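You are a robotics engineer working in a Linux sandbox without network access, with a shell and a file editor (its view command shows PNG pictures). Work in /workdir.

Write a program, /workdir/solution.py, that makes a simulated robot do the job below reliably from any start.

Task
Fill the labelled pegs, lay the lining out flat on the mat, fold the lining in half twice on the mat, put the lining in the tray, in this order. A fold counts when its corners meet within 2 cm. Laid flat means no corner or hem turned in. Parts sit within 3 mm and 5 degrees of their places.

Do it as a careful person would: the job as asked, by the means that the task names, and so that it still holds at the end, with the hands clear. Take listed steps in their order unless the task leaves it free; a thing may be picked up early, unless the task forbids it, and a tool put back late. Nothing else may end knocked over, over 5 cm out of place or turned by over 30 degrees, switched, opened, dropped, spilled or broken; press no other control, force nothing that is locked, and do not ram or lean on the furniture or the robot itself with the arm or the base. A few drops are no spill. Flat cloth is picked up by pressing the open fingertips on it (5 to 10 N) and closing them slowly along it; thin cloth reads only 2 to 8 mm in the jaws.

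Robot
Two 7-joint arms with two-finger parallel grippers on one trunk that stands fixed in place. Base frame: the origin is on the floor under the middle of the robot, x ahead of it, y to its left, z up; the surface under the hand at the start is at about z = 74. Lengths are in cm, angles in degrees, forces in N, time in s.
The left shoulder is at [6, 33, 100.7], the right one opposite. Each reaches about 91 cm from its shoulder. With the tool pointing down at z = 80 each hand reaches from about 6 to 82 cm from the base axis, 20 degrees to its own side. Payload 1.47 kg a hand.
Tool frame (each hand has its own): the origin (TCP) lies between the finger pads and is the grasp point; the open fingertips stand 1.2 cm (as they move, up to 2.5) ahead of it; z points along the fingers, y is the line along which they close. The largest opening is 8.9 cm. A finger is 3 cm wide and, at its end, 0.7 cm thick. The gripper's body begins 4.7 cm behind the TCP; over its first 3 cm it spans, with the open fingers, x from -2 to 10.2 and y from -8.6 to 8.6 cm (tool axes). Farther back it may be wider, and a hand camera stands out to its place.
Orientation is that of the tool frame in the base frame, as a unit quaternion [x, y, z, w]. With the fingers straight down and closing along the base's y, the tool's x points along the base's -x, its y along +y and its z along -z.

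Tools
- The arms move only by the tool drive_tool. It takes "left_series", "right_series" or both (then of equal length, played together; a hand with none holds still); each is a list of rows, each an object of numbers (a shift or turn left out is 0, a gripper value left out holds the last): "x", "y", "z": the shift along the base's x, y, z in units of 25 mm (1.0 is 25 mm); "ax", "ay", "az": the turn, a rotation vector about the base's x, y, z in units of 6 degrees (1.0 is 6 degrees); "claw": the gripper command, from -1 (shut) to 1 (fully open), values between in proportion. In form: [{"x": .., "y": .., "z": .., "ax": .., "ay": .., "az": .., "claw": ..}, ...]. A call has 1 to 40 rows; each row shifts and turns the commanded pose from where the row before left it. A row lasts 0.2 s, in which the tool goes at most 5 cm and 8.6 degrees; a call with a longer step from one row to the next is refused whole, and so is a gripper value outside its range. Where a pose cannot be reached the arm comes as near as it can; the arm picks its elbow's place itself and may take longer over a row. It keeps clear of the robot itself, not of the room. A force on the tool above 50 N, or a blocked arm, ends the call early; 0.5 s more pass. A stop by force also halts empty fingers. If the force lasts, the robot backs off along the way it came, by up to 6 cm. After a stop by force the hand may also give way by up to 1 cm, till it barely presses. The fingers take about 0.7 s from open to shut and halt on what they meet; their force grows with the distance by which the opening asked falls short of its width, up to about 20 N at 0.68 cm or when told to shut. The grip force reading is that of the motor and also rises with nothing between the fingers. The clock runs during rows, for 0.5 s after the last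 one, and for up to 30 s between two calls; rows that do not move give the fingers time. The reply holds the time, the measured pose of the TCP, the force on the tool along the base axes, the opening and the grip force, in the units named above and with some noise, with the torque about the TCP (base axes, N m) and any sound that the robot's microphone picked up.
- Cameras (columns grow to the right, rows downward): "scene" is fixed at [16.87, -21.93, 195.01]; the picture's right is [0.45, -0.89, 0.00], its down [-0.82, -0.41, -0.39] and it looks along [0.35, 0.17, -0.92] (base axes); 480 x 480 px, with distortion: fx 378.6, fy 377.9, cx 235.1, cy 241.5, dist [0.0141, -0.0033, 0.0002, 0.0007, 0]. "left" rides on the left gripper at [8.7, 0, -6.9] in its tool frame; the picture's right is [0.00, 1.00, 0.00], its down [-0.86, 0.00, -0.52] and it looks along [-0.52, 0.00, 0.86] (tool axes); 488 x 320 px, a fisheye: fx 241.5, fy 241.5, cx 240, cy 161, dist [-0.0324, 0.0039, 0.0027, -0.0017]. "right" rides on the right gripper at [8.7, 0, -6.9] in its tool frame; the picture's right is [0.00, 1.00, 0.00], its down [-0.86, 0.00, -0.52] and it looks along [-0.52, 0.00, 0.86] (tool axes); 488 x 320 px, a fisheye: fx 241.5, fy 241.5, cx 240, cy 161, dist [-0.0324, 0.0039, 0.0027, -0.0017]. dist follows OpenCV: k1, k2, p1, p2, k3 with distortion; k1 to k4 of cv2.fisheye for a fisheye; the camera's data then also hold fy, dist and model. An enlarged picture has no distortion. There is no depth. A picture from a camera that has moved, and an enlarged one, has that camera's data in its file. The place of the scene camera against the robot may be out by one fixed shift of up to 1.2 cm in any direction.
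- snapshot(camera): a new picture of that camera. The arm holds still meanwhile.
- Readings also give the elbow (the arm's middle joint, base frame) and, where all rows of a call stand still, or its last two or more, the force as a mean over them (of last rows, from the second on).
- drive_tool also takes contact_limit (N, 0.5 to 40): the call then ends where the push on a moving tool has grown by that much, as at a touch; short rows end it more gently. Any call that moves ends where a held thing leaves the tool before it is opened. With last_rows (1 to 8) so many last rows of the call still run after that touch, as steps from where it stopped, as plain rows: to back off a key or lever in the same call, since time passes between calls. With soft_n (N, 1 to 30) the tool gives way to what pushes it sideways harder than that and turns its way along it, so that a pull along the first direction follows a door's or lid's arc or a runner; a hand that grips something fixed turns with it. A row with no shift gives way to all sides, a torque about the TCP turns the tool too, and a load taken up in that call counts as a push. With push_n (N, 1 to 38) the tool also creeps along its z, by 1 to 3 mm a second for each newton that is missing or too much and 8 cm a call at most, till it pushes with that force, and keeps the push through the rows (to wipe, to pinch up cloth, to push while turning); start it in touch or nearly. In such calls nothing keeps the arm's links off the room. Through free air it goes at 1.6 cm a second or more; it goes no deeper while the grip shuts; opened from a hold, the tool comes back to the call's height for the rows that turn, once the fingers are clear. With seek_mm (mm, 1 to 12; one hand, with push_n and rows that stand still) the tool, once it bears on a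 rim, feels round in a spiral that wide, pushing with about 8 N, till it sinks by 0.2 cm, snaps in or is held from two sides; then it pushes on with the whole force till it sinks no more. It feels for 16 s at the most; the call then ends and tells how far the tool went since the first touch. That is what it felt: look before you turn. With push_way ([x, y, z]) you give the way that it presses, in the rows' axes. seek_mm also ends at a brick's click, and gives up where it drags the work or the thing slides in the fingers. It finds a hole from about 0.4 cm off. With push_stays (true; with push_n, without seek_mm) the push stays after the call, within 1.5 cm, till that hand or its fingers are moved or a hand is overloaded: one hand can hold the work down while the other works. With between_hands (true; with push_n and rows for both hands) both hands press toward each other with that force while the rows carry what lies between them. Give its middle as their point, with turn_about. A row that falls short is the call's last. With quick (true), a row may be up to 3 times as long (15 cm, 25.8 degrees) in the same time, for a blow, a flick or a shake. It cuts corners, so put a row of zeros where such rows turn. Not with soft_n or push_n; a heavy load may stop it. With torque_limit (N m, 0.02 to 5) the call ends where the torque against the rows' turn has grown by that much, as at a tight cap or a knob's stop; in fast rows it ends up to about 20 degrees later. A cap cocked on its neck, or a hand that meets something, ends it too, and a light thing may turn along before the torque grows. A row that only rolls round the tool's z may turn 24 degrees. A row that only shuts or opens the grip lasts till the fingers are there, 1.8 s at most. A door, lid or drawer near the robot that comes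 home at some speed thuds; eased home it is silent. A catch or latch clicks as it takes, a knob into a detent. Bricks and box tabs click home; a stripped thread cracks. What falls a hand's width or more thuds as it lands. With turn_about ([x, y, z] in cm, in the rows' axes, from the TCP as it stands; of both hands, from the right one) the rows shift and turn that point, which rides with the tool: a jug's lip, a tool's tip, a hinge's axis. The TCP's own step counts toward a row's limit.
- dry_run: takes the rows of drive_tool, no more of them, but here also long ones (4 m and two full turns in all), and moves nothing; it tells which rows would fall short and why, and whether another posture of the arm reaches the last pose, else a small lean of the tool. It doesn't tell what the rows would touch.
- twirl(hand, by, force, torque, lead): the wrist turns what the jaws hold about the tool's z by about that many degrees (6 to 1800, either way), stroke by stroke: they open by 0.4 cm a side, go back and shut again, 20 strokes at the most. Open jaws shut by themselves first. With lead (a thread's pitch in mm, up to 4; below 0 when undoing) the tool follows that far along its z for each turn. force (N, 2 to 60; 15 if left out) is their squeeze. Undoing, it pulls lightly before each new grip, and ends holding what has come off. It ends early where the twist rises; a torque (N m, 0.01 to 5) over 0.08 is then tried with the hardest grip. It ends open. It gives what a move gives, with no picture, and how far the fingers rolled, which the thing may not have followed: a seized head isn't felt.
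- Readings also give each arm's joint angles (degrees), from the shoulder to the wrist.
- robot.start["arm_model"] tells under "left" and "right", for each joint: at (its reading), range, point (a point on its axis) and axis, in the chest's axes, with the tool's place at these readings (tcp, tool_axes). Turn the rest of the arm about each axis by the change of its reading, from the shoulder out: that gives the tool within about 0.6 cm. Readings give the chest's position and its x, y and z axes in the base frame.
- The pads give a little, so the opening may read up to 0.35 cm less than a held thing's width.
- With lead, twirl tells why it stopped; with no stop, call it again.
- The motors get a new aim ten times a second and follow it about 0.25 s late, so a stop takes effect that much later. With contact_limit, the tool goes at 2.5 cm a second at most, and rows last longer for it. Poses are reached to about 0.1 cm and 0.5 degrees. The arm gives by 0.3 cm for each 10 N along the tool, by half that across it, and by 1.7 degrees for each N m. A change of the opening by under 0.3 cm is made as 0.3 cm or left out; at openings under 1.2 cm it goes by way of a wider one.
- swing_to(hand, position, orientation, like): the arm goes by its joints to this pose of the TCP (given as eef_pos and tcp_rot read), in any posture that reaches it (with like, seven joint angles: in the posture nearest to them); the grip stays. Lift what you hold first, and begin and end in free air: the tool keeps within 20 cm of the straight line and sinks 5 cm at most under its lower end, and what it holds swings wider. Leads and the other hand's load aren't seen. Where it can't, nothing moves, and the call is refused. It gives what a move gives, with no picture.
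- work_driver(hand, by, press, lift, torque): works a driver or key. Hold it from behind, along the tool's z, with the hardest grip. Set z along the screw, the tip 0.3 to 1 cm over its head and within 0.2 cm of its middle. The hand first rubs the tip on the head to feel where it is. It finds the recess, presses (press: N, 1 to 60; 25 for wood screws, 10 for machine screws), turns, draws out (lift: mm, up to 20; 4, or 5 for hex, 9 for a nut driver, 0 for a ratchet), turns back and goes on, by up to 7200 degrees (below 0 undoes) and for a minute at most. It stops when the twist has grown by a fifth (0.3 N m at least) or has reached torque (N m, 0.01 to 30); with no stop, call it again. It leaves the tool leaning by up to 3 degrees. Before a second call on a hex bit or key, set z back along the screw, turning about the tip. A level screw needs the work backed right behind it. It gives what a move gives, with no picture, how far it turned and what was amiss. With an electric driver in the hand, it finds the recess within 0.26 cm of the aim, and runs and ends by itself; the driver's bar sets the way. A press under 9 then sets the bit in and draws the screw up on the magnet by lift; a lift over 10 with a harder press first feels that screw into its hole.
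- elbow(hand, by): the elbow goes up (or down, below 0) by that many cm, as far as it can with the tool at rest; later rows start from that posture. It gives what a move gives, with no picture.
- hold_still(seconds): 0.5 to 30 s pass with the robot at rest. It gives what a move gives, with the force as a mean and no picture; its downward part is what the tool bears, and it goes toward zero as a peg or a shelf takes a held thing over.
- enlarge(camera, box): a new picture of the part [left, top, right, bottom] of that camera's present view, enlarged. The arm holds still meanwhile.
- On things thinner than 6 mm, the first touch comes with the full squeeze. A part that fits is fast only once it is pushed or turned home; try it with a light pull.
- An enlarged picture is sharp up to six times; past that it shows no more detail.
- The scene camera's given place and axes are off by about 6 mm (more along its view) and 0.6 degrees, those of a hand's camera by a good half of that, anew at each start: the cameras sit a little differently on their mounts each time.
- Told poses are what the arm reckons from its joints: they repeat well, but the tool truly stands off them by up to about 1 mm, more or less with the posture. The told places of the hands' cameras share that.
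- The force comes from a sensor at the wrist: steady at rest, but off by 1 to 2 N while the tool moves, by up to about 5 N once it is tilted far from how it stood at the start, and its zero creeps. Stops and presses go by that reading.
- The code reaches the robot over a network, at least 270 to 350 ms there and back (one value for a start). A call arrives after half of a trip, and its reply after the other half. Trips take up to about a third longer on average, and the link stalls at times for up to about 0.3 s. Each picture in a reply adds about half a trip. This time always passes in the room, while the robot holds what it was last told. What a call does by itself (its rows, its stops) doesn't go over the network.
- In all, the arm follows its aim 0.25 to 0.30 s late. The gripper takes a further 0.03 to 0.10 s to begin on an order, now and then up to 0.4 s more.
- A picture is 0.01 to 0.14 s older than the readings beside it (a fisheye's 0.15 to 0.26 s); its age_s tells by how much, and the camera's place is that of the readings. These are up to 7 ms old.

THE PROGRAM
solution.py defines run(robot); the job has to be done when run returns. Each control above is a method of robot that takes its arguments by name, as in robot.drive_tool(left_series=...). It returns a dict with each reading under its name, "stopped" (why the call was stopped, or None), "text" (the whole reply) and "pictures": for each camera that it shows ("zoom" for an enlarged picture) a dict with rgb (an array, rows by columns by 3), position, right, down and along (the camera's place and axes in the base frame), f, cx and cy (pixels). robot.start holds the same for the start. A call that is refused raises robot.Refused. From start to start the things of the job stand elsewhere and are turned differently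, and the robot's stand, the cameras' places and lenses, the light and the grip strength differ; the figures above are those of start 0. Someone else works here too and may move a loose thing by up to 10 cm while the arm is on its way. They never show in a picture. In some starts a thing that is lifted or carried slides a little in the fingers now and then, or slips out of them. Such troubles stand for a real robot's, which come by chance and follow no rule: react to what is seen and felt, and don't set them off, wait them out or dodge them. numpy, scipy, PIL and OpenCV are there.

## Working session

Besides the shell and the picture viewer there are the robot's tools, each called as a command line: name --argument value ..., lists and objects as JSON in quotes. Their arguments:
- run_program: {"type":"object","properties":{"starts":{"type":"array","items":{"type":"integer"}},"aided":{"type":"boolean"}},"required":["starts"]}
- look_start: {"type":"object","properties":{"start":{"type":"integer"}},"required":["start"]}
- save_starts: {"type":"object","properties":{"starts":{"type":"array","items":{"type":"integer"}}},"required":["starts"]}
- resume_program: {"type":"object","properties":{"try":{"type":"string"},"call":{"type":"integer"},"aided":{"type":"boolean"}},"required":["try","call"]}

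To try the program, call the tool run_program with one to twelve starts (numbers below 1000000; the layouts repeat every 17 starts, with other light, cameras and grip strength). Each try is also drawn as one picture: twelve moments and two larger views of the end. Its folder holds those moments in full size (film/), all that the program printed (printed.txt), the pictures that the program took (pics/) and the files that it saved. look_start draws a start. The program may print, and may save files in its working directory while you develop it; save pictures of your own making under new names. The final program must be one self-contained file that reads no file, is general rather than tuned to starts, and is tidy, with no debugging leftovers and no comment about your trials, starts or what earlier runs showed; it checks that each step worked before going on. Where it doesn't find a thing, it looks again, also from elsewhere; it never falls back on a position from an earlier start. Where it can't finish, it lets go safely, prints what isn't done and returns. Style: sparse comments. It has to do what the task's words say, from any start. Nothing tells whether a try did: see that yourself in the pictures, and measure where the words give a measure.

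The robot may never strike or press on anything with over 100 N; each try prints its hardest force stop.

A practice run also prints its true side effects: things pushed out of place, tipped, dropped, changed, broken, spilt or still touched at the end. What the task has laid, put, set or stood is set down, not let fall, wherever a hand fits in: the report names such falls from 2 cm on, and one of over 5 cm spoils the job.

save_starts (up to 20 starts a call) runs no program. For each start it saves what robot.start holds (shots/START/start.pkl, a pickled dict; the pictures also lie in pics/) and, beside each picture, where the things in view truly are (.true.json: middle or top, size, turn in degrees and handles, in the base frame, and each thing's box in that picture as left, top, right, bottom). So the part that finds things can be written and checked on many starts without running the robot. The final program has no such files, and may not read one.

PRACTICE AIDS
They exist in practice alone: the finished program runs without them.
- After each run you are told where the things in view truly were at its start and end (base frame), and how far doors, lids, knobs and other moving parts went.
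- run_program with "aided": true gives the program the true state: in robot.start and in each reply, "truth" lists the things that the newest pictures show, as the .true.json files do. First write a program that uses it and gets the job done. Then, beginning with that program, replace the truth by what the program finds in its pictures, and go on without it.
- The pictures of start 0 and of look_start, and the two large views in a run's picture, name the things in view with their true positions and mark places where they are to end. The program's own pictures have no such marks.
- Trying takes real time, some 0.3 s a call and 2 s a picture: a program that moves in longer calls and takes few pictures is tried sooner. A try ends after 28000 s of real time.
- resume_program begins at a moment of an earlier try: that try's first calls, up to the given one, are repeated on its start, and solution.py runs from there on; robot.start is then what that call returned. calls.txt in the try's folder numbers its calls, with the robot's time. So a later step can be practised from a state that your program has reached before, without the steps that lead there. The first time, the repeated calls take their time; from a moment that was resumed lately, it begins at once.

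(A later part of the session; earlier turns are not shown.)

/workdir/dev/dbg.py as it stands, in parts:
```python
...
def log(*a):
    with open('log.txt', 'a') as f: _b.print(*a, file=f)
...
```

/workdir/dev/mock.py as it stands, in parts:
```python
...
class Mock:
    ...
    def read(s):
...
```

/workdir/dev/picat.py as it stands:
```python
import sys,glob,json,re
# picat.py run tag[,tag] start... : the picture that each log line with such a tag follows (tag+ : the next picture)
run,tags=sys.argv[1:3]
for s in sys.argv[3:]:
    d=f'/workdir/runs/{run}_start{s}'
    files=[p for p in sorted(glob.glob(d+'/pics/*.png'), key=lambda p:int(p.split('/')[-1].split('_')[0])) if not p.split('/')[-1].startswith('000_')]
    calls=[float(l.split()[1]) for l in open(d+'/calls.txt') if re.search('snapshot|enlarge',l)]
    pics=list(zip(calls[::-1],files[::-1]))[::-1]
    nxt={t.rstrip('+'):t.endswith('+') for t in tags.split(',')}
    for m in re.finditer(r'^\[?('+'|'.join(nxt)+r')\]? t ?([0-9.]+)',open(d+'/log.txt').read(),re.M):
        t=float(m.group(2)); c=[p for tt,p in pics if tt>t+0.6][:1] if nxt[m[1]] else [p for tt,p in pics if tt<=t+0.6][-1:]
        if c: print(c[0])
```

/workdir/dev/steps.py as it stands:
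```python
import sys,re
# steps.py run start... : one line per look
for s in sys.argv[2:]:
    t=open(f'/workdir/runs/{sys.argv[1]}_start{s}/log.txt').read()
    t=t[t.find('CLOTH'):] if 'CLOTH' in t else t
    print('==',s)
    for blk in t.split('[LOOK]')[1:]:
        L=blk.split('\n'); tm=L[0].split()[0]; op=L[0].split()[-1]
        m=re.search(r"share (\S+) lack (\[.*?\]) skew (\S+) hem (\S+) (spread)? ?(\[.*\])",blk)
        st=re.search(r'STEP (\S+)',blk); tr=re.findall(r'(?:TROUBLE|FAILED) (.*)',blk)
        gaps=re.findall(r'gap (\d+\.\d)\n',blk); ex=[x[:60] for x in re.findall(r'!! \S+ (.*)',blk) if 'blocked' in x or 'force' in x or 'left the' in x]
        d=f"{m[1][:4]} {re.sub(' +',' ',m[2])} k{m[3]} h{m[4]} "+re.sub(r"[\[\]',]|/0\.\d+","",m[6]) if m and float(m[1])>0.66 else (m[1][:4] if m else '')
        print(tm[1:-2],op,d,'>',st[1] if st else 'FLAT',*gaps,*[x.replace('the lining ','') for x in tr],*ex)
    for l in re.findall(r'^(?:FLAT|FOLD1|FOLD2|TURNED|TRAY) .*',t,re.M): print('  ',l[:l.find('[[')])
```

View /workdir/tmp/m.png

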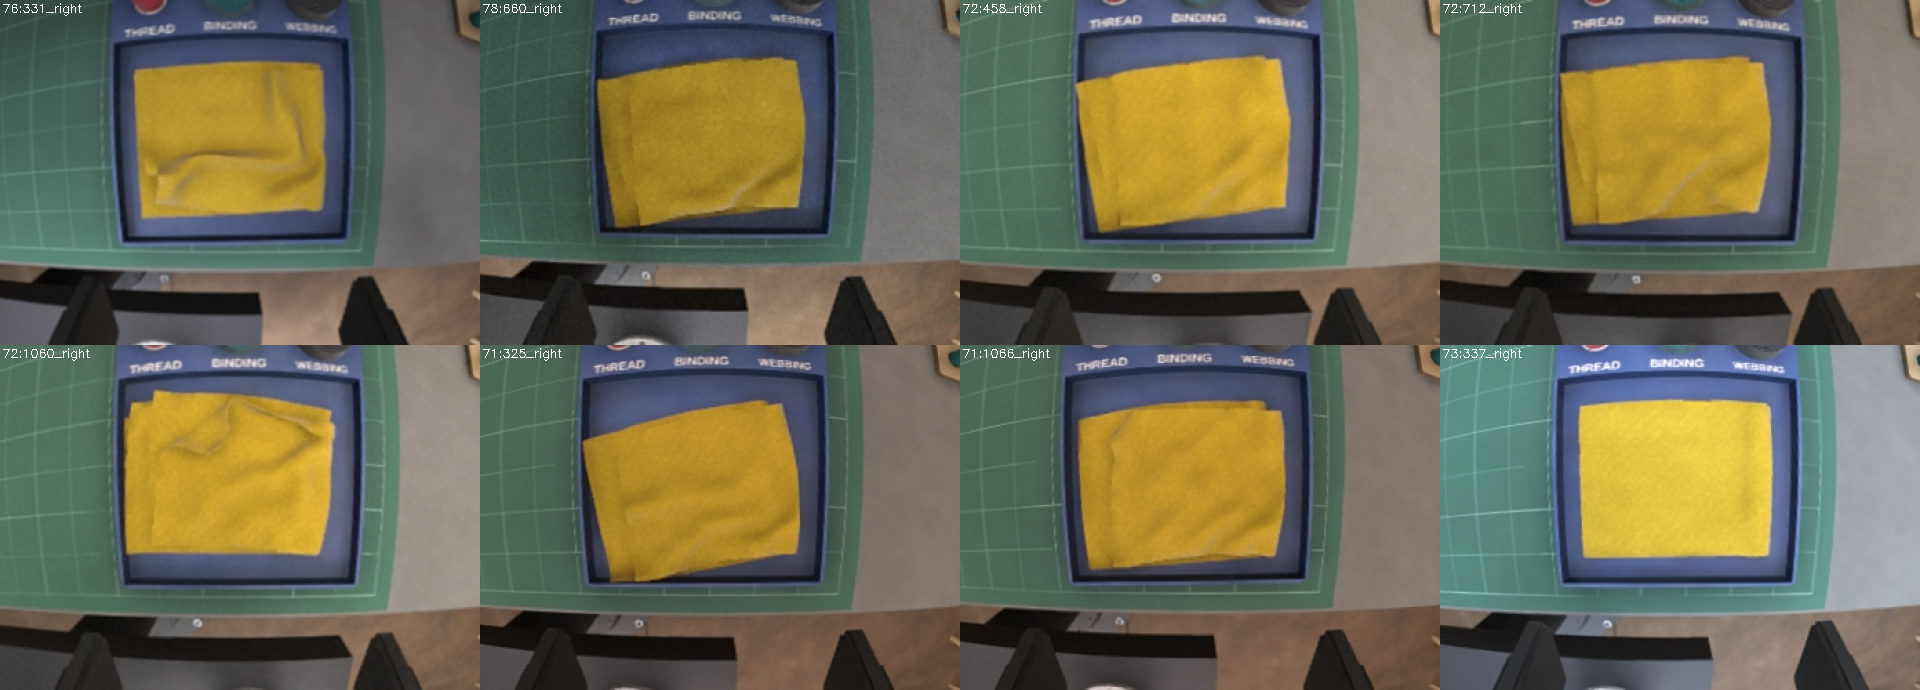

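```bash
cd /workdir; grep -h "^\[laid\|^\[crest" runs/0{62,70,72}_start*/log.txt | sed 's/ r[0-9]* / /; s/\[\[.*//' | cut -c1-175 | paste - - | cut -c1-200 | head -0; python3 - <<'E'
import glob,re
for f in sorted(glob.glob('/workdir/runs/0[67]*_start*/log.txt')):
    t=open(f).read()
    for m in re.finditer(r'^TURNED.*?(?=^TRAY|^ANEW|\Z)(?:TRAY t \S+ gaps (\[.*?\]))?',t,re.M|re.S):
        b=m[0]; g0=max(eval(re.search(r'gaps (\[.*?\])',b)[1]))
        cr=re.findall(r'^\[(?:crest|laid)\] t(\S+) \S+ r\[\s*\S+\s+\S+\s+(\S+).*? F(\[.*?\]) w(\S+)',b,re.M)
        print(f[14:25],g0,'->',max(eval(m[1])) if m[1] else None,' | '.join(f"z{c[1]} F{c[2].split()[-1][:-1]} w{c[3]}" for c in cr))
E
```

```text
062_start36 0.9 -> None z77. F w0.49/3.7
062_start37 0.8 -> 0.8 z76.8 F5.8 w0.65/8.6 | z77.6 F0.2 w0.6/7.3
062_start38 2.0 -> 5.9 z76.9 F w0.6/6.6 | z77.6 F-0.6 w0.4/27.8
062_start39 1.2 -> 1.3 z76.8 F7.4 w0.64/3.5 | z77.7 F0.4 w0.44/27.5
062_start42 1.4 -> None z76.9 F6.4 w0.17/9.2
062_start46 1.2 -> 0.8 z76.8 F5.9 w0.69/3.7 | z77.6 F0.3 w0.64/3.0
062_start50 0.7 -> None z77. F5.2 w0.32/4.8
068_start36 0.9 -> 0.9 z77.2 F w3.59/0.1 | z78.2 F10.2 w3.4/0.2
069_start36 1.0 -> 1.1 z77.1 F w0.49/7.6 | z77.5 F-0.2 w0.43/6.3
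070_start55 2.7 -> 3.5 z76.8 F w0.59/3.1 | z77.7 F0.7 w0.4/27.7
070_start57 2.2 -> 0.6 z76.7 F4.2 w0.69/5.9 | z77.6 F-0.5 w0.6/4.1
070_start60 1.1 -> 1.3 z76.7 F3.8 w0.73/3.3 | z77.7 F0.4 w0.49/27.8
070_start61 0.7 -> 0.9 z76.7 F4.5 w0.65/5.0 | z77.7 F w0.61/4.5
070_start62 1.6 -> 1.1 z76.7 F4.2 w0.7/4.6 | z77.6 F-0.8 w0.61/2.9
070_start65 0.7 -> 0.6 z76.8 F2.9 w0.7/5.4 | z77.7 F0.3 w0.63/3.2
070_start66 0.7 -> 0.5 z76.7 F w0.6/7.6 | z77.7 F0.2 w0.44/28.2
072_start67 1.8 -> 1.4 z76.7 F5.6 w0.44/27.5 | z77.6 F w0.44/27.9
072_start68 2.5 -> 3.6 z77.1 F8.5 w0.36/27.8 | z76.8 F3.1 w0.48/3.0 | z77.6 F-0.5 w0.2/28.1
072_start70 2.9 -> 4.1 z76.7 F3.8 w0.64/17.7 | z77.6 F0.6 w0.52/27.3
072_start71 1.4 -> 3.2 z77. F4.7 w0.0/1.8 | z76.8 F4.4 w0.48/3.6 | z77.7 F1.2 w0.21/27.5
072_start71 2.6 -> None z77. F4.7 w0.0/1.6 | z76.8 F4.1 w0.21/8.8 | z76.7 F w0.21/28.1
072_start71 3.6 -> 5.9 z76.8 F3.2 w0.21/5.5 | z76.7 F3.6 w0.33/3.1 | z76.7 F3.7 w0.51/3.7 | z77.7 F0.1 w0.21/28.2
072_start72 1.9 -> 3.7 z76.8 F w0.71/3.4 | z77.7 F-0.5 w0.19/22.8
072_start72 1.6 -> 3.3 z76.8 F w0.78/3.5 | z77.7 F-0.1 w0.19/24.3
072_start72 8.6 -> 10.3 z76.8 F4.4 w0.84/7.6 | z77.6 F-0.4 w0.25/27.4
072_start73 0.5 -> 0.5 z76.7 F3.5 w0.61/5.8 | z77.7 F w0.44/27.8
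072_start74 1.2 -> 1.1 z76.7 F3.8 w0.68/6.2 | z77.6 F-0.4 w0.64/4.7
072_start75 0.6 -> 0.6 z76.7 F3.2 w0.78/3.3 | z77.7 F0.2 w0.48/21.1
072_start76 0.6 -> 2.6 z77.3 F8.6 w0.44/27.4 | z77.6 F w0.23/28.1
072_start77 1.1 -> 0.9 z76.7 F2.7 w0.66/2.9 | z77.7 F-0.5 w0.49/21.8
072_start78 1.2 -> 3.3 z76.8 F4.3 w0.69/4.4 | z77.7 F0.7 w0.2/25.9
072_start78 2.7 -> None z76.8 F4.8 w0.2/8.4 | z76.7 F4.1 w0.2/28.3 | z76.7 F w0.2/27.8
```

```bash
cd /workdir; python3 dev/steps.py 072 67 69 68 | cut -c1-150
```

```text
== 67
271 0.24 0.24 > open 26.4
347 0.42 0.45 > open 45.9 30.8
451 0.83 0.87 [3.7 0.1 2.7 0. ] k2.8 h3.2 +0.7/79 -1.0/116 +0.2/85 +0.2/89 > comb
495 0.78 0.77 [4.2 0.4 8.6 0. ] k0.3 h1.4 +0.4/89 -3.3/61 -1.9/58 +0.1/94 > stretch
511 0.98 0.97 [ 0.9 0.3 -0.1 0.5] k0.5 h0.9 +0.4/90 -1.2/83 +0.1/90 +0.3/95 > stretch
529 0.97 0.97 [1. 0.2 0. 0.2] k0.5 h1.0 +0.4/89 -0.5/91 +0.1/89 +0.1/95 > stretch
545 0.99 0.98 [ 1.4 0.4 -0.1 0.2] k1.0 h0.3 +0.4/89 +0.5/88 +0.1/90 +0.1/93 > stretch
560 1.0 0.99 [ 0.7 -0.1 -0.2 0.4] k0.0 h0.5 +0.4/89 +0.4/87 +0.1/90 +0.1/92 > 1
611 1.0 0.99 [ 0.7 -0.2 -0.3 0.4] k0.2 h0.5 +0.4/89 +0.2/87 +0.1/89 +0.2/93 > turn
665 0.9 0.82 [-2.6 8.9 -1.3 8. ] k1.5 h0.9 -1.6/73 +0.1/92 +0.2/91 +0.1/92 > turn
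692 0.89 0.88 [-0.4 8.3 -0.2 -0.3] k5.3 h3.2 +0.4/84 +0.2/92 +0.4/90 +0.1/89 > stretch
708 0.98 0.98 [0.4 0.6 0.7 0. ] k-0.7 h0.1 +0.2/90 +0.1/92 +0.1/100 +0.2/90 > 3
752 0.98 0.98 [0.5 0.6 0.6 0. ] k-0.3 h0.1 +0.2/89 +0.2/94 +0.1/97 +0.1/90 > wipe stopped in row 18 (right hand): the arm was blocked; the com
808 0.99 0.99 [-0.1 0.8 0. -0.2] k0.6 h0.1 +0.3/88 +0.0/90 +0.3/93 +0.1/90 > 3
851 0.99 0.99 [ 0.1 0.8 -0. -0.3] k0.4 h0.1 +0.2/89 +0.2/92 +0.3/93 +0.1/88 > turn
906 0.91 0.83 [-2.4 8.8 -1.7 8. ] k1.4 h0.3 +0.5/88 +0.2/95 +0.3/85 +0.1/93 > turn
933 0.89 0.89 [-0.1 6.6 -0.3 0.4] k4.5 h3.4 +0.4/88 +0.3/89 +0.1/91 +0.1/93 > stretch
950 1.0 1.0 [0. 0.2 0.6 0.1] k-0.3 h0.1 +0.3/92 +0.2/87 +0.1/97 +0.1/93 > 1
1001 1.0 1.00 [-0.1 -0.2 0.6 0.2] k-0.4 h0.3 +0.4/91 +0.3/86 +0.2/95 +0.1/93 > comb
1074 0.8 0.80 [ 5.9 -0.3 6.5 -0. ] k-0.3 h0.6 +0.4/91 -1.0/77 +0.3/88 +0.1/94 > stretch
1092 0.78 0.77 [ 4.6 -0.5 6.8 2.3] k2.9 h1.6 +0.5/79 -0.7/83 +0.6/82 +0.1/95 > stretch
1108 0.98 0.98 [-0. -0.7 0. 0.7] k1.4 h0.7 +0.5/81 +0.2/89 -0.1/99 +0.1/93 > 2
1138 0.98 0.98 [-0.1 -0.1 -0. 0.7] k0.8 h0.8 +0.5/82 +0.3/88 +0.1/95 +0.1/92 > 1
1189 0.98 0.98 [-0.2 -0. -0. 0.7] k0.8 h0.8 +0.5/81 +0.3/88 +0.1/95 +0.1/93 > turn
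1239 0.86 0.84 [-4.5 11.6 -2.1 8.5] k2.9 h1.2 +0.3/86 +0.8/90 +0.1/92 +0.1/92 > turn
1265 0.85 0.84 [ 0.8 8.5 -0.5 0.6] k5.1 h3.4 -0.9/81 +0.1/92 +0.3/89 +0.0/89 > stretch
1282 0.97 0.97 [ 3.3 0.3 -0.2 -0. ] k-0.9 h0.1 +0.8/89 +0.1/91 +0.2/91 +0.1/89 > stretch
1297 0.99 0.99 [ 0.9 0.2 -0.2 0. ] k0.8 h0.1 +0.2/92 +0.2/91 +0.4/90 +0.2/88 > 3
1341 0.99 0.99 [ 0.9 0.2 -0.2 0. ] k0.7 h0.1 +0.1/92 +0.2/91 +0.2/91 +0.1/89 > wipe stopped in row 19 (right hand): the arm was blocked; the com
1396 0.99 0.99 [-0.2 0.8 -0.4 -0. ] k1.2 h0.5 +0.1/92 +0.1/88 +0.4/87 +0.1/90 > open
1448 0.22 0.23 > open 36.6 24.3
1565 0.54 0.58 > open 44.7 31.4
1660 0.39 0.39 > open 46.0 28.2
1777 0.73 0.74 [2.9 7.6 2.3 7.6] k-3.3 h3.7 +0.7/99 +0.2/103 +0.4/84 -0.8/116 > comb
1827 0.87 0.83 [-2.6 9.8 -2. 7.9] k-0.8 h1.4 +0.5/101 +0.2/97 +0.4/82 -1.5/83 > turn
1852 0.91 0.92 [0.2 4.5 0. 0.1] k-1.2 h1.7 +0.0/99 -1.0/81 -1.1/88 +0.4/93 > stretch
1868 0.92 0.94 [2.6 2. 0. 0.2] k-4.4 h1.3 +0.1/102 -0.3/76 +0.7/87 +0.4/92 > stretch
1884 1.0 0.99 [ 0.6 -0. -0.4 0.3] k0.6 h0.3 +0.3/92 +0.1/87 -1.0/82 +0.3/94 > 2
1915 1.0 0.99 [ 0.7 0.3 -0. 0.3] k0.1 h0.3 +0.3/92 +0.1/87 +0.6/84 +0.3/94 > FLAT stopped in row 3 (left hand): the held thing left the tool; 
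   FLAT t 1962.0 gaps [39.3, 39.3, 31.9, 32.3, 50.7, 50.8] open 1.0 top 74.9 
   FOLD1 t 1988.7 gaps [39.6, 39.2, 0.3, 0.5, 39.4, 39.4] open 0.5 top 75.4 
   FOLD2 t 2061.1 gaps [1.9, 1.5, 0.3, 1.1, 1.5, 1.9] open 0.26 top 76.2 
   TURNED t 2181.8 gaps [1.8, 1.2, 0.3, 1.1, 1.3, 1.8] open 0.26 top 76.0 
   TRAY t 2232.1 gaps [1.4, 1.0, 0.2, 0.7, 1.1, 1.4] open 0.26 top 76.4 
== 69
241 0.25 0.27 > open 31.5
325 0.4 0.41 > open 44.3 21.4
435 0.6 0.60 > open is not in the fingers stopped in row 2 (left hand): the held thing left the tool; 
459 0.61 0.58 > open 42.1 29.9
570 0.49 0.45 > open 25.9 41.8
700 0.27 0.24 > open 29.5
785 0.33 0.30 > open 45.3 29.5
892 0.76 0.72 [-6. 8.9 3.7 7.8] k6.3 h3.7 +0.7/80 -0.1/113 -1.1/123 -0.6/123 > align
910 0.72 0.68 [-4.3 9.4 2.8 8.8] k5.0 h5.1 -0.9/83 -1.6/95 -1.4/102 -0.5/152 > turn
941 0.73 0.74 [ 0.5 11.8 0. 1.3] k-6.5 h3.6 -1.5/97 -0.2/124 -0.2/132 +0.7/81 > turn
976 0.65 0.61 > turn is too narrow to be turned
981 0.65 0.61 > open 41.7 is not in the fingers stopped in row 2 (left hand): the held thing left the tool; 
1067 0.48 0.44 > open 42.0 is not in the fingers
1168 0.27 0.27 > open 38.1 28.7
1290 0.47 0.48 > open 45.8 25.9
1399 0.41 0.37 > open 24.7 35.0
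1498 0.3 0.27 > open 33.2
1578 0.41 0.38 > open 44.2 24.8
1691 0.39 0.35 > open 39.0
1768 0.7 0.66 [-3.4 7.5 3. 9.2] k-10.0 h5.0 -1.2/106 -1.4/84 -0.3/134 -1.0/108 > align
1789 0.74 0.69 [-4.1 8.5 1.7 9.3] k-4.8 h4.2 -0.3/124 -1.3/85 -0.2/124 -0.1/105 > turn
1813 0.76 0.72 [-0.6 8.9 1.1 5.1] k6.3 h4.0 -1.8/84 -0.5/131 -0.8/94 -1.2/102 > turn
1848 0.64 0.61 > turn
1876 0.67 0.64 > open 42.7 30.6
1973 0.8 0.82 [4.3 0. 7.5 0.7] k2.3 h0.9 -1.6/98 +0.3/91 +0.4/88 +0.7/92 > comb
2018 0.79 0.79 [7.5 0. 5.9 1. ] k-0.5 h0.4 +0.4/98 +0.8/81 -0.9/85 +0.5/89 > stretch
2033 0.78 0.75 [5.4 0. 6. 3.7] k3.0 h1.1 +0.6/83 -1.1/84 -2.1/64 +0.6/90 > stretch
2049 0.92 0.94 [0.7 0.1 0. 1.6] k-0.6 h1.4 +0.5/84 +0.7/86 +0.5/86 +0.8/84 > stretch
2064 0.96 0.95 [1. 1.1 0. 0.3] k0.7 h0.3 +0.4/87 +0.6/87 +0.5/86 +0.4/88 > FLAT
2158 0.49 0.48 > open
2185 0.23 0.23 > open 37.7 is not in the fingers
2289 0.38 0.37 > open 42.8
2368 0.41 0.38 > open 43.6
2449 0.71 0.67 [14.6 -0.2 0.8 2.5] k7.8 h4.1 -1.9/82 -0.2/123 +0.7/83 +0.3/91 > align
2470 0.76 0.72 [11.7 -0.4 0.8 3.1] k7.6 h4.0 -1.8/89 -0.4/131 +0.6/85 +0.4/92 > comb
   FLAT t 2110.6 gaps [39.2, 38.5, 32.5, 31.7, 50.3, 50.5] open 0.96 top 75.0 
   FOLD1 t 2137.4 gaps [37.3, 36.1, 4.8, 2.3, 38.9, 34.8] open 0.49 top 77.1 
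== 68
211 0.24 0.25 > open is not in the fingers
237 0.24 0.24 > open the lining's tail is out of reach
279 0.31 0.32 > open 41.7 21.6
388 0.58 0.55 > open 40.0 30.2
495 0.71 0.72 [2.1 7.4 1.6 6.8] k3.9 h3.5 -0.9/84 +0.6/96 -1.0/72 -0.1/90 > comb
545 0.71 0.70 [2.9 7.4 0. 7.1] k2.1 h3.7 +0.1/90 -0.9/93 -3.4/43 -0.9/80 > turn
569 0.71 0.69 [ 0.4 8.3 0. 12.3] k-3.4 h3.2 +0.8/94 -4.5/38 -0.9/82 +0.1/90 > stretch
590 0.78 0.78 [0. 5.9 0.2 4.4] k-2.4 h4.3 +0.4/89 -2.6/53 -1.0/83 +0.5/85 > stretch
605 0.85 0.86 [0.1 2.1 0. 4.5] k-3.2 h3.0 +0.2/90 -2.1/53 +0.8/84 +0.4/88 > stretch
620 0.85 0.85 [0. 2.4 0.2 4.9] k-5.0 h3.2 +0.2/93 -2.6/49 +0.7/85 +0.5/85 > comb
663 0.74 0.73 [2.8 1.7 9.4 0. ] k-3.4 h3.0 +0.2/90 -3.4/56 +0.7/94 +0.3/91 > stretch
678 0.72 0.69 [0. 1.2 9.9 3.8] k0.9 h3.4 +0.4/80 -2.2/54 -4.8/41 +0.5/86 > stretch
694 0.84 0.82 [0. 0. 2.6 5.5] k-5.4 h2.3 +0.4/80 -0.9/70 -0.5/92 +0.8/81 > stretch stopped in row 1 (right hand): the arm was blocked (arm near
710 0.97 0.94 [0. 0.9 0.1 0.1] k0.2 h1.9 +0.2/83 +0.3/81 +0.4/90 +0.5/88 > stretch
725 0.98 0.96 [0.2 0. 0.2 0.1] k-0.7 h0.9 +0.2/83 +0.3/83 +0.3/91 +0.5/88 > turn
750 0.81 0.73 [-2.7 14. -1.9 9.2] k4.9 h2.1 +0.2/87 +0.4/90 -0.4/75 +0.3/87 > turn
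779 0.88 0.84 [0.6 9.8 0. 0.7] k-3.0 h2.3 +0.3/90 +0.3/84 +0.1/89 +0.1/88 > stretch
795 0.87 0.86 [5.1 1.3 0. 0.8] k-5.4 h2.3 +0.2/92 -2.8/44 +0.0/88 +0.2/86 > stretch
811 0.99 0.96 [0.3 0.7 0. 0.5] k1.0 h0.4 +0.5/86 +0.3/88 +0.1/86 +0.1/90 > FLAT
1160 0.27 0.27 > open
1202 0.34 0.33 > open cannot be carried there stopped in row 11 (left hand): the force on the tool passed 
1230 0.16 0.15 > open 27.3 32.6
1343 0.52 0.51 > open 37.4 37.8 35.0
1493 0.34 0.31 > open 35.2
1576 0.5 0.49 > open 44.5 26.7
1686 0.7 0.69 [6.1 0. 9.2 1.5] k-2.5 h3.6 +0.1/96 -1.9/87 -1.0/72 -2.6/67 > comb
1727 0.75 0.72 [7.7 0. 6.4 0.7] k1.9 h2.1 +0.2/91 -0.7/110 -0.5/69 +0.5/88 > stretch
1743 0.96 0.96 [1.6 0.3 0. 0.4] k-0.4 h0.4 +0.1/95 -1.1/98 +0.1/93 +0.5/87 > stretch
1758 0.98 0.96 [0. 0. 0. 0.5] k1.7 h0.8 +0.3/83 -1.2/93 +0.2/89 +0.5/87 > 1
1787 1.0 0.98 [0.2 0.6 0. 0.2] k1.2 h0.6 +0.2/85 +0.7/88 +0.1/91 +0.6/87 > turn
1833 0.92 0.83 [-6. 10.5 -2.3 8. ] k1.8 h1.9 -0.7/70 +0.1/90 +0.5/91 +0.1/89 > turn
1864 0.85 0.85 [ 0. 10.4 0.3 0. ] k7.5 h4.3 +0.2/88 +0.6/87 +0.1/90 +0.7/91 > stretch
1881 0.99 0.99 [1. 0. 0.4 0.2] k1.3 h0.2 +0.1/93 +0.1/91 +0.1/91 +0.7/91 > 3
1922 0.99 0.99 [0.9 0. 0.4 0.3] k1.2 h0.3 +0.2/91 +0.2/90 +0.2/90 +0.7/90 > wipe
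1971 0.99 0.99 [0. 0.6 0.3 0.4] k1.3 h0.5 +0.2/92 +0.2/89 +0.2/89 +0.7/90 > 3
2016 1.0 0.99 [0. 0.4 0.3 0.3] k0.8 h0.2 +0.1/92 +0.3/88 +0.1/92 +0.7/89 > turn
2063 0.99 0.91 [-5.3 8. -3.6 8. ] k2.0 h0.3 -1.0/89 +0.2/90 -0.9/88 +0.6/91 > turn
2092 0.86 0.84 [0.4 9.3 0. 0.1] k6.8 h4.2 +0.5/84 +0.8/90 +0.3/92 +0.1/90 > stretch
2109 1.0 0.99 [0.3 0.6 0.2 0. ] k1.6 h0.3 +0.3/88 +0.7/91 +0.3/89 +0.1/90 > 1
2158 1.0 0.99 [0.1 0.5 0.1 0. ] k1.1 h0.2 +0.3/88 +0.7/88 +0.2/90 +0.2/90 > comb
2232 0.85 0.84 [3.1 0.2 6.1 0. ] k1.1 h1.2 +0.1/90 -0.5/98 -1.1/79 +0.1/91 > stretch
2247 1.0 0.96 [0. 0.2 0.9 0.4] k-0.7 h0.5 +0.2/90 -0.9/88 +0.6/91 +0.3/88 > 1
2277 1.0 0.96 [0. 0.5 0.8 0.4] k-0.5 h0.5 +0.2/90 +0.5/90 +0.6/91 +0.3/87 > turn stopped in row 40 (right hand): the arm was blocked; the com
2323 0.8 0.73 [-6. 15.4 0.9 8.5] k4.0 h2.9 +0.5/90 +0.4/91 +0.3/89 -0.0/116 > align
2346 0.82 0.73 [-3.5 15.1 -0. 9. ] k-0.9 h0.6 +0.4/84 +0.4/92 +0.1/93 +0.2/86 > turn
2377 0.87 0.83 [ 0. 11.1 0.3 0.8] k2.3 h3.7 +0.4/90 +0.4/87 +0.2/91 +0.4/92 > stretch
2395 0.96 0.94 [2.5 0. 0.3 0.6] k-0.7 h0.8 +0.4/92 -0.1/94 +0.0/92 +0.4/92 > stretch
2410 0.98 0.96 [0. 0.3 0.3 0.7] k2.1 h0.4 +0.5/83 +0.3/87 +0.2/87 +0.5/93 > 3
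2457 0.98 0.97 [0. 0.1 0.2 0.2] k1.9 h0.4 +0.5/83 +0.3/88 +0.3/86 +0.4/92 > wipe stopped in row 19 (right hand): the arm was blocked; the com
   FLAT t 858.7 gaps [39.3, 38.7, 32.3, 32.1, 50.5, 50.7] open 0.99 top 75.5 
   FOLD1 t 890.5 gaps [39.3, 39.4, 1.1, 0.4, 39.4, 39.3] open 0.5 top 75.6 
   FOLD2 t 960.1 gaps [0.4, 2.6, 2.4, 0.3, 0.8, 2.4] open 0.26 top 76.5 
   TURNED t 1062.2 gaps [0.6, 2.5, 2.1, 0.2, 0.8, 2.3] open 0.26 top 76.4 
   TRAY t 1134.7 gaps [0.2, 3.6, 3.6, 0.2, 0.4, 3.6] open 0.27 top 77.4 
```

```bash
cd /workdir; cat > dev/t11.py <<'E'
import glob,re,sys,numpy as np
np.set_printoptions(precision=1,suppress=True,linewidth=200)
for f in sorted(sum([glob.glob(f'runs/{r}_start*/log.txt') for r in sys.argv[1:]],[])):
    t=open(f).read()
    for b in t.split('\nFLAT')[1:]:
        b='FLAT'+b
        def K(tag,last=False):
            m=re.findall(r'^\[?'+tag+r'\]? .*?(\[\[.*\]\])',b,re.M); return np.array(eval(m[-1 if last else 0])) if m else None
        k0,k1,kf,k2=K('FLAT'),K('FOLD1'),K('faces'),K('FOLD2')
        if k2 is None: continue
        # order: L1 (right end, bottom) L2 (right end, top) L3 (left end, top) L4 (left end, bottom)
        c=k0.mean(0); idx=[next(i for i in range(4) if (k0[i,0]>c[0])==far and (k0[i,1]>c[1])==left) for far,left in ((1,0),(0,0),(0,1),(1,1))]
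        print(f[5:8],f.split('start')[1][:2],'flat z',k0[idx,2]-74.1,'strip z',k1[idx,2]-74.1,'edge',kf[idx[2:],2]-74.1,'fold2',k2[idx[2]]-k2[idx[0]],k2[idx[3]]-k2[idx[0]],round(max(np.linalg.norm(a-b) for a in k2 for b in k2),1))
E
python3 dev/t11.py 062 070 072
```

```text
062 36 flat z [0.8 0.  0.4 0. ] strip z [0.  0.  0.5 0. ] edge [-0.5 -1.1] fold2 [-0.8  0.2  0.2] [-0.5  0.5  0.7] 1.0
062 37 flat z [0.6 0.  0.1 0. ] strip z [0.  0.1 0.7 0. ] edge [ 0.7 -0.2] fold2 [ 0.  -0.6  0.2] [ 0.2 -0.6  0.6] 0.9
062 38 flat z [0.2 0.4 0.  0. ] strip z [0.  0.7 0.  0.1] edge [-0.5 -0.3] fold2 [-0.2  0.6  1.2] [-1.3  0.9  1.3] 2.0
062 39 flat z [0.  0.2 0.3 0.5] strip z [0.  0.3 0.7 0. ] edge [ 0.5 -0.7] fold2 [ 0.  -0.8  0. ] [0.4 0.  0.9] 1.3
062 42 flat z [0.2 0.  0.3 0.1] strip z [0.  0.  0.1 0. ] edge [-0.5 -0.9] fold2 [-0.1  0.4  0.6] [0.2 0.7 1.3] 1.5
062 46 flat z [0.3 0.4 1.2 0. ] strip z [0.  0.5 1.1 0. ] edge [ 1.9 -0.7] fold2 [ 0.1 -0.6  0. ] [ 0.4 -0.4  0.7] 1.2
062 50 flat z [0.6 0.  0.1 0. ] strip z [0.  0.1 0.4 0.3] edge [-0.2 -0.4] fold2 [-0.2  0.3  0.3] [0.1 0.3 0.5] 0.6
070 55 flat z [0.  0.2 0.  0. ] strip z [0.  0.2 0.  0. ] edge [-1.2 -0.5] fold2 [-1.2 -0.1  1.2] [ 1.3 -0.6  0.5] 2.6
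070 57 flat z [0.3 0.  0.  0. ] strip z [0.  0.2 0.2 0. ] edge [ 0.3 -0.1] fold2 [ 1.7 -0.7  0.2] [ 0.6 -0.7  0.2] 2.1
070 60 flat z [0.  0.  0.  0.4] strip z [0.4 0.4 0.1 0. ] edge [-0.1 -1. ] fold2 [ 0.3 -0.9  0.1] [ 0.4 -0.6  1. ] 1.4
070 61 flat z [0. 0. 0. 0.] strip z [0.  0.1 0.1 0. ] edge [-0.3 -0.4] fold2 [ 0.  -0.1  0.5] [ 0.2 -0.1  0.7] 0.7
070 62 flat z [0.9 0.  0.  0.1] strip z [0.  0.  0.2 0. ] edge [-0.6 -0.7] fold2 [ 0.3 -1.   0.9] [ 0.3 -0.8  1. ] 1.7
070 65 flat z [0.4 0.  0.  0. ] strip z [0.  0.1 0.1 0.1] edge [-0.1 -0.1] fold2 [ 0.2 -0.5  0.2] [ 0.1 -0.6  0.3] 0.7
070 66 flat z [0.  0.  0.4 0. ] strip z [0.  0.1 0.7 0.1] edge [0.5 0.1] fold2 [ 0.  -0.8  0.2] [ 0.2 -0.9  0.4] 1.0
072 67 flat z [0.  0.  0.  0.5] strip z [0.  0.  0.6 0.2] edge [-0.1 -0.5] fold2 [-0.1  0.8  1.3] [0.7 1.5 0.9] 1.9
072 68 flat z [0.  0.  0.6 1.4] strip z [0.3 0.4 1.2 0.1] edge [ 0.7 -1. ] fold2 [-0.7  0.2  0.2] [-0.2  0.9  2.4] 2.6
072 70 flat z [0.  0.  0.  1.3] strip z [0.  0.  0.1 0. ] edge [-0.9 -1.6] fold2 [-0.2  1.4  1.2] [0.3 2.  2.1] 2.9
072 71 flat z [0.3 0.  0.1 0. ] strip z [0.  0.2 0.2 0. ] edge [-0.1 -0.8] fold2 [-0.6  1.1  0.2] [-0.3  1.1  0.4] 1.3
072 71 flat z [0.  0.  0.2 0. ] strip z [0.  0.2 0.8 0.6] edge [0.8 0.5] fold2 [1.9 1.3 0.3] [-0.5  1.9  1.4] 2.7
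072 71 flat z [0.  0.  0.5 0. ] strip z [0.  0.  0.7 0.3] edge [1.5 1.6] fold2 [-1.1  0.9  0.1] [1.3 3.4 0.5] 3.7
072 72 flat z [0.  0.  0.1 0.6] strip z [0.  0.  0.7 0. ] edge [-0.2 -1.1] fold2 [-0.2  1.1  0.5] [0.2 1.4 1.3] 2.1
072 72 flat z [0.  0.  0.  0.7] strip z [0.3 0.3 0.7 0. ] edge [ 0.4 -0.5] fold2 [0.  0.3 0.5] [0.1 0.9 1.2] 1.5
072 72 flat z [0.1 0.7 0.  0. ] strip z [0.  0.7 0.3 0.1] edge [-0.3 -0.3] fold2 [-3.7  1.4  2. ] [2.8 6.7 2.5] 8.7
072 73 flat z [0.5 0.  0.  0. ] strip z [0.  0.4 0.1 0. ] edge [ 0.  -0.2] fold2 [-0.4  0.1  0.3] [0.  0.  0.4] 0.5
072 74 flat z [0.1 0.  0.4 0. ] strip z [0.  0.  0.6 0. ] edge [ 0.6 -0.2] fold2 [-1.1 -0.5  0.1] [-1.  -0.2  0.6] 1.2
072 75 flat z [0.1 0.  0.  0. ] strip z [0.  0.1 0.4 0.2] edge [0.4 0.2] fold2 [-0.3  0.2  0.2] [0.1 0.1 0.3] 0.5
072 76 flat z [0. 0. 0. 0.] strip z [0.1 0.4 0.1 0. ] edge [0. 0.] fold2 [-0.4 -0.2  0.4] [0.  0.1 0.5] 0.6
072 77 flat z [0.3 0.  0.4 0. ] strip z [0.  0.2 0.5 0. ] edge [ 0.3 -0.3] fold2 [-0.2  0.5  0.3] [-0.2  0.3  1. ] 1.1
072 78 flat z [1.1 0.2 0.  0. ] strip z [0.  0.2 0.4 0.2] edge [-0.2 -0.3] fold2 [-0.7  0.4  0.3] [-0.4  0.9  0.6] 1.2
072 78 flat z [0.2 0.  1.1 0. ] strip z [0.4 0.6 1.4 0.4] edge [1.4 0.2] fold2 [1.  2.4 0.2] [-0.2  0.6  0.5] 2.8
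```

```bash
cd /workdir; cat > dev/t12.py <<'E'
import glob,re,sys,numpy as np
rows=[]
for f in sorted(sum([glob.glob(f'runs/{r}_start*/log.txt') for r in sys.argv[1:]],[])):
    t=open(f).read()
    for b in t.split('[LOOK]')[1:]:
        cl=re.findall(r'^  close (\d) (\S+)/(\S+)/(\S+)',b,re.M)
        if not cl: continue
        k=np.array(eval(re.search(r'\[\[.*\]\]',b)[0])); c=k.mean(0)
        far=re.findall(r"'[+-](\S+?)/",b)
        for i,bl,an,cr in cl[:4]:
            i=int(i); s=[(0,0),(1,0),(1,1),(0,1)][i]
            j=next(j for j in range(4) if (k[j,0]>c[0],k[j,1]>c[1])==tuple(map(bool,s)))
            rows.append((round(k[j,2]-74.1,1),float(bl),float(far[i]),int(an),f[5:8],f.split('start')[1][:2],b.split()[0],i))
rows.sort(reverse=True)
for r in rows:
    if r[0]>=0.7 or r[1]>=0.7: print(*r)
import collections
for lo,hi in ((0,.1),(.1,.4),(.4,.7),(.7,1),(1,9)):
    v=[r[1] for r in rows if lo<=r[0]<hi]; print(lo,hi,len(v),np.percentile(v,[10,50,90]).round(1))
E
python3 dev/t12.py 070 072
```

```text
1.9 1.6 0.7 88 072 68 t1922.3 3
1.9 1.5 0.7 91 072 68 t1881.0 3
1.9 1.5 0.7 90 072 68 t1971.8 3
1.9 1.4 0.7 90 072 68 t2016.7 3
1.9 1.3 0.7 90 072 68 t1787.8 1
1.9 1.2 0.7 90 072 68 t2158.7 1
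1.8 1.3 0.4 90 072 68 t2457.6 3
1.8 1.2 0.7 91 072 68 t2109.5 1
1.8 1.2 0.5 91 072 68 t2410.9 3
1.8 1.2 0.5 89 072 68 t2277.6 1
1.8 1.1 0.4 88 072 67 t560.2 1
1.8 1.0 0.2 88 072 67 t950.3 1
1.7 1.0 0.1 90 072 67 t1396.2 3
1.7 0.9 0.3 89 072 67 t1189.8 1
1.7 0.9 0.3 89 072 67 t1001.6 1
1.7 0.9 0.2 88 072 67 t611.3 1
1.7 0.9 0.1 91 072 67 t808.4 3
1.7 0.9 0.1 90 072 67 t752.6 3
1.7 0.9 0.1 89 072 67 t851.4 3
1.7 0.8 0.3 90 072 67 t1138.1 1
1.6 1.0 0.2 91 072 67 t708.8 3
1.6 1.0 0.1 90 072 67 t1341.4 3
1.6 0.8 0.2 91 072 67 t1297.2 3
1.4 0.6 0.1 88 072 68 t811.9 2
1.3 1.1 0.5 87 072 70 t599.3 0
1.3 0.8 0.3 89 072 70 t911.4 2
1.2 1.0 0.5 89 072 70 t664.8 0
1.2 1.0 0.4 90 072 70 t717.6 0
1.2 0.9 0.5 86 072 78 t1964.9 3
1.2 0.8 0.5 90 072 70 t864.4 2
1.1 0.8 0.4 86 072 78 t2007.3 3
1.1 0.4 0.2 93 072 78 t1316.7 1
1.0 0.5 0.1 90 072 67 t611.3 2
1.0 0.4 0.1 91 072 67 t560.2 2
0.9 0.4 0.1 92 070 62 t378.2 1
0.8 0.3 0.2 91 072 67 t752.6 0
0.8 0.3 0.2 91 072 67 t708.8 0
0.7 0.6 0.2 88 072 67 t851.4 0
0.7 0.5 0.3 90 072 67 t808.4 0
0.7 0.5 0.3 89 072 72 t1481.3 2
0.7 0.4 0.5 94 072 72 t2470.8 0
0.0 0.7 0.6 83 072 72 t740.0 0
0 0.1 113 [0.1 0.3 0.4]
0.1 0.4 32 [0.1 0.2 0.4]
0.4 0.7 26 [0.2 0.2 0.4]
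0.7 1 7 [0.3 0.4 0.5]
1 9 34 [0.7 1.  1.4]
```

```bash
cd /workdir; sed -i 's/b.split()\[0\],i))/b.split()[0],i,j))/' dev/t12.py; python3 dev/t12.py 070 072 | awk '$1>=0.7 && NF==9 {print $5,$6,"own",$9,"z",$1}' | sort | uniq | awk '{k=$1" "$2" "$4; z[k]=z[k]" "$6} END{for(k in z) print k, z[k]}' | sort; grep -n "" runs/072_start67/calls.txt | sed -n '225,262p' | cut -c1-110; python3 dev/picat.py 072 LOOK 67 | sed -n 8p
```

```text
070 62 2  0.9
072 67 0  0.7 0.8 1.0
072 67 1  1.6 1.7 1.8
072 68 1  1.8 1.9
072 68 3  1.4
072 70 3  1.2 1.3
072 72 1  0.7
072 78 0  1.1
072 78 1  1.1 1.2
225:225 512.0 s snapshot
226:226 512.6 s enlarge
227:227 517.0 s drive_tool
228:228 518.9 s drive_tool
229:229 522.1 s drive_tool
230:230 524.3 s drive_tool
231:231 527.6 s drive_tool
232:232 528.0 s snapshot
233:233 529.6 s drive_tool
234:234 529.9 s snapshot
235:235 530.5 s enlarge
236:236 534.9 s drive_tool
237:237 536.8 s drive_tool
238:238 540.4 s drive_tool
239:239 541.9 s drive_tool
240:240 545.2 s drive_tool
241:241 545.6 s snapshot
242:242 546.3 s enlarge
243:243 550.5 s drive_tool
244:244 552.4 s drive_tool
245:245 555.3 s drive_tool
246:246 556.8 s drive_tool
247:247 560.2 s drive_tool
248:248 560.5 s snapshot
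249:249 561.1 s enlarge
250:250 563.9 s drive_tool
251:251 564.3 s snapshot
252:252 570.0 s drive_tool
253:253 570.4 s snapshot
254:254 576.0 s drive_tool
255:255 576.4 s snapshot
256:256 582.3 s drive_tool
257:257 582.7 s snapshot
258:258 592.0 s drive_tool
259:259 593.3 s drive_tool
260:260 595.2 s drive_tool
261:261 597.8 s drive_tool
262:262 600.9 s drive_tool
/workdir/runs/072_start67/pics/293_right.png
```

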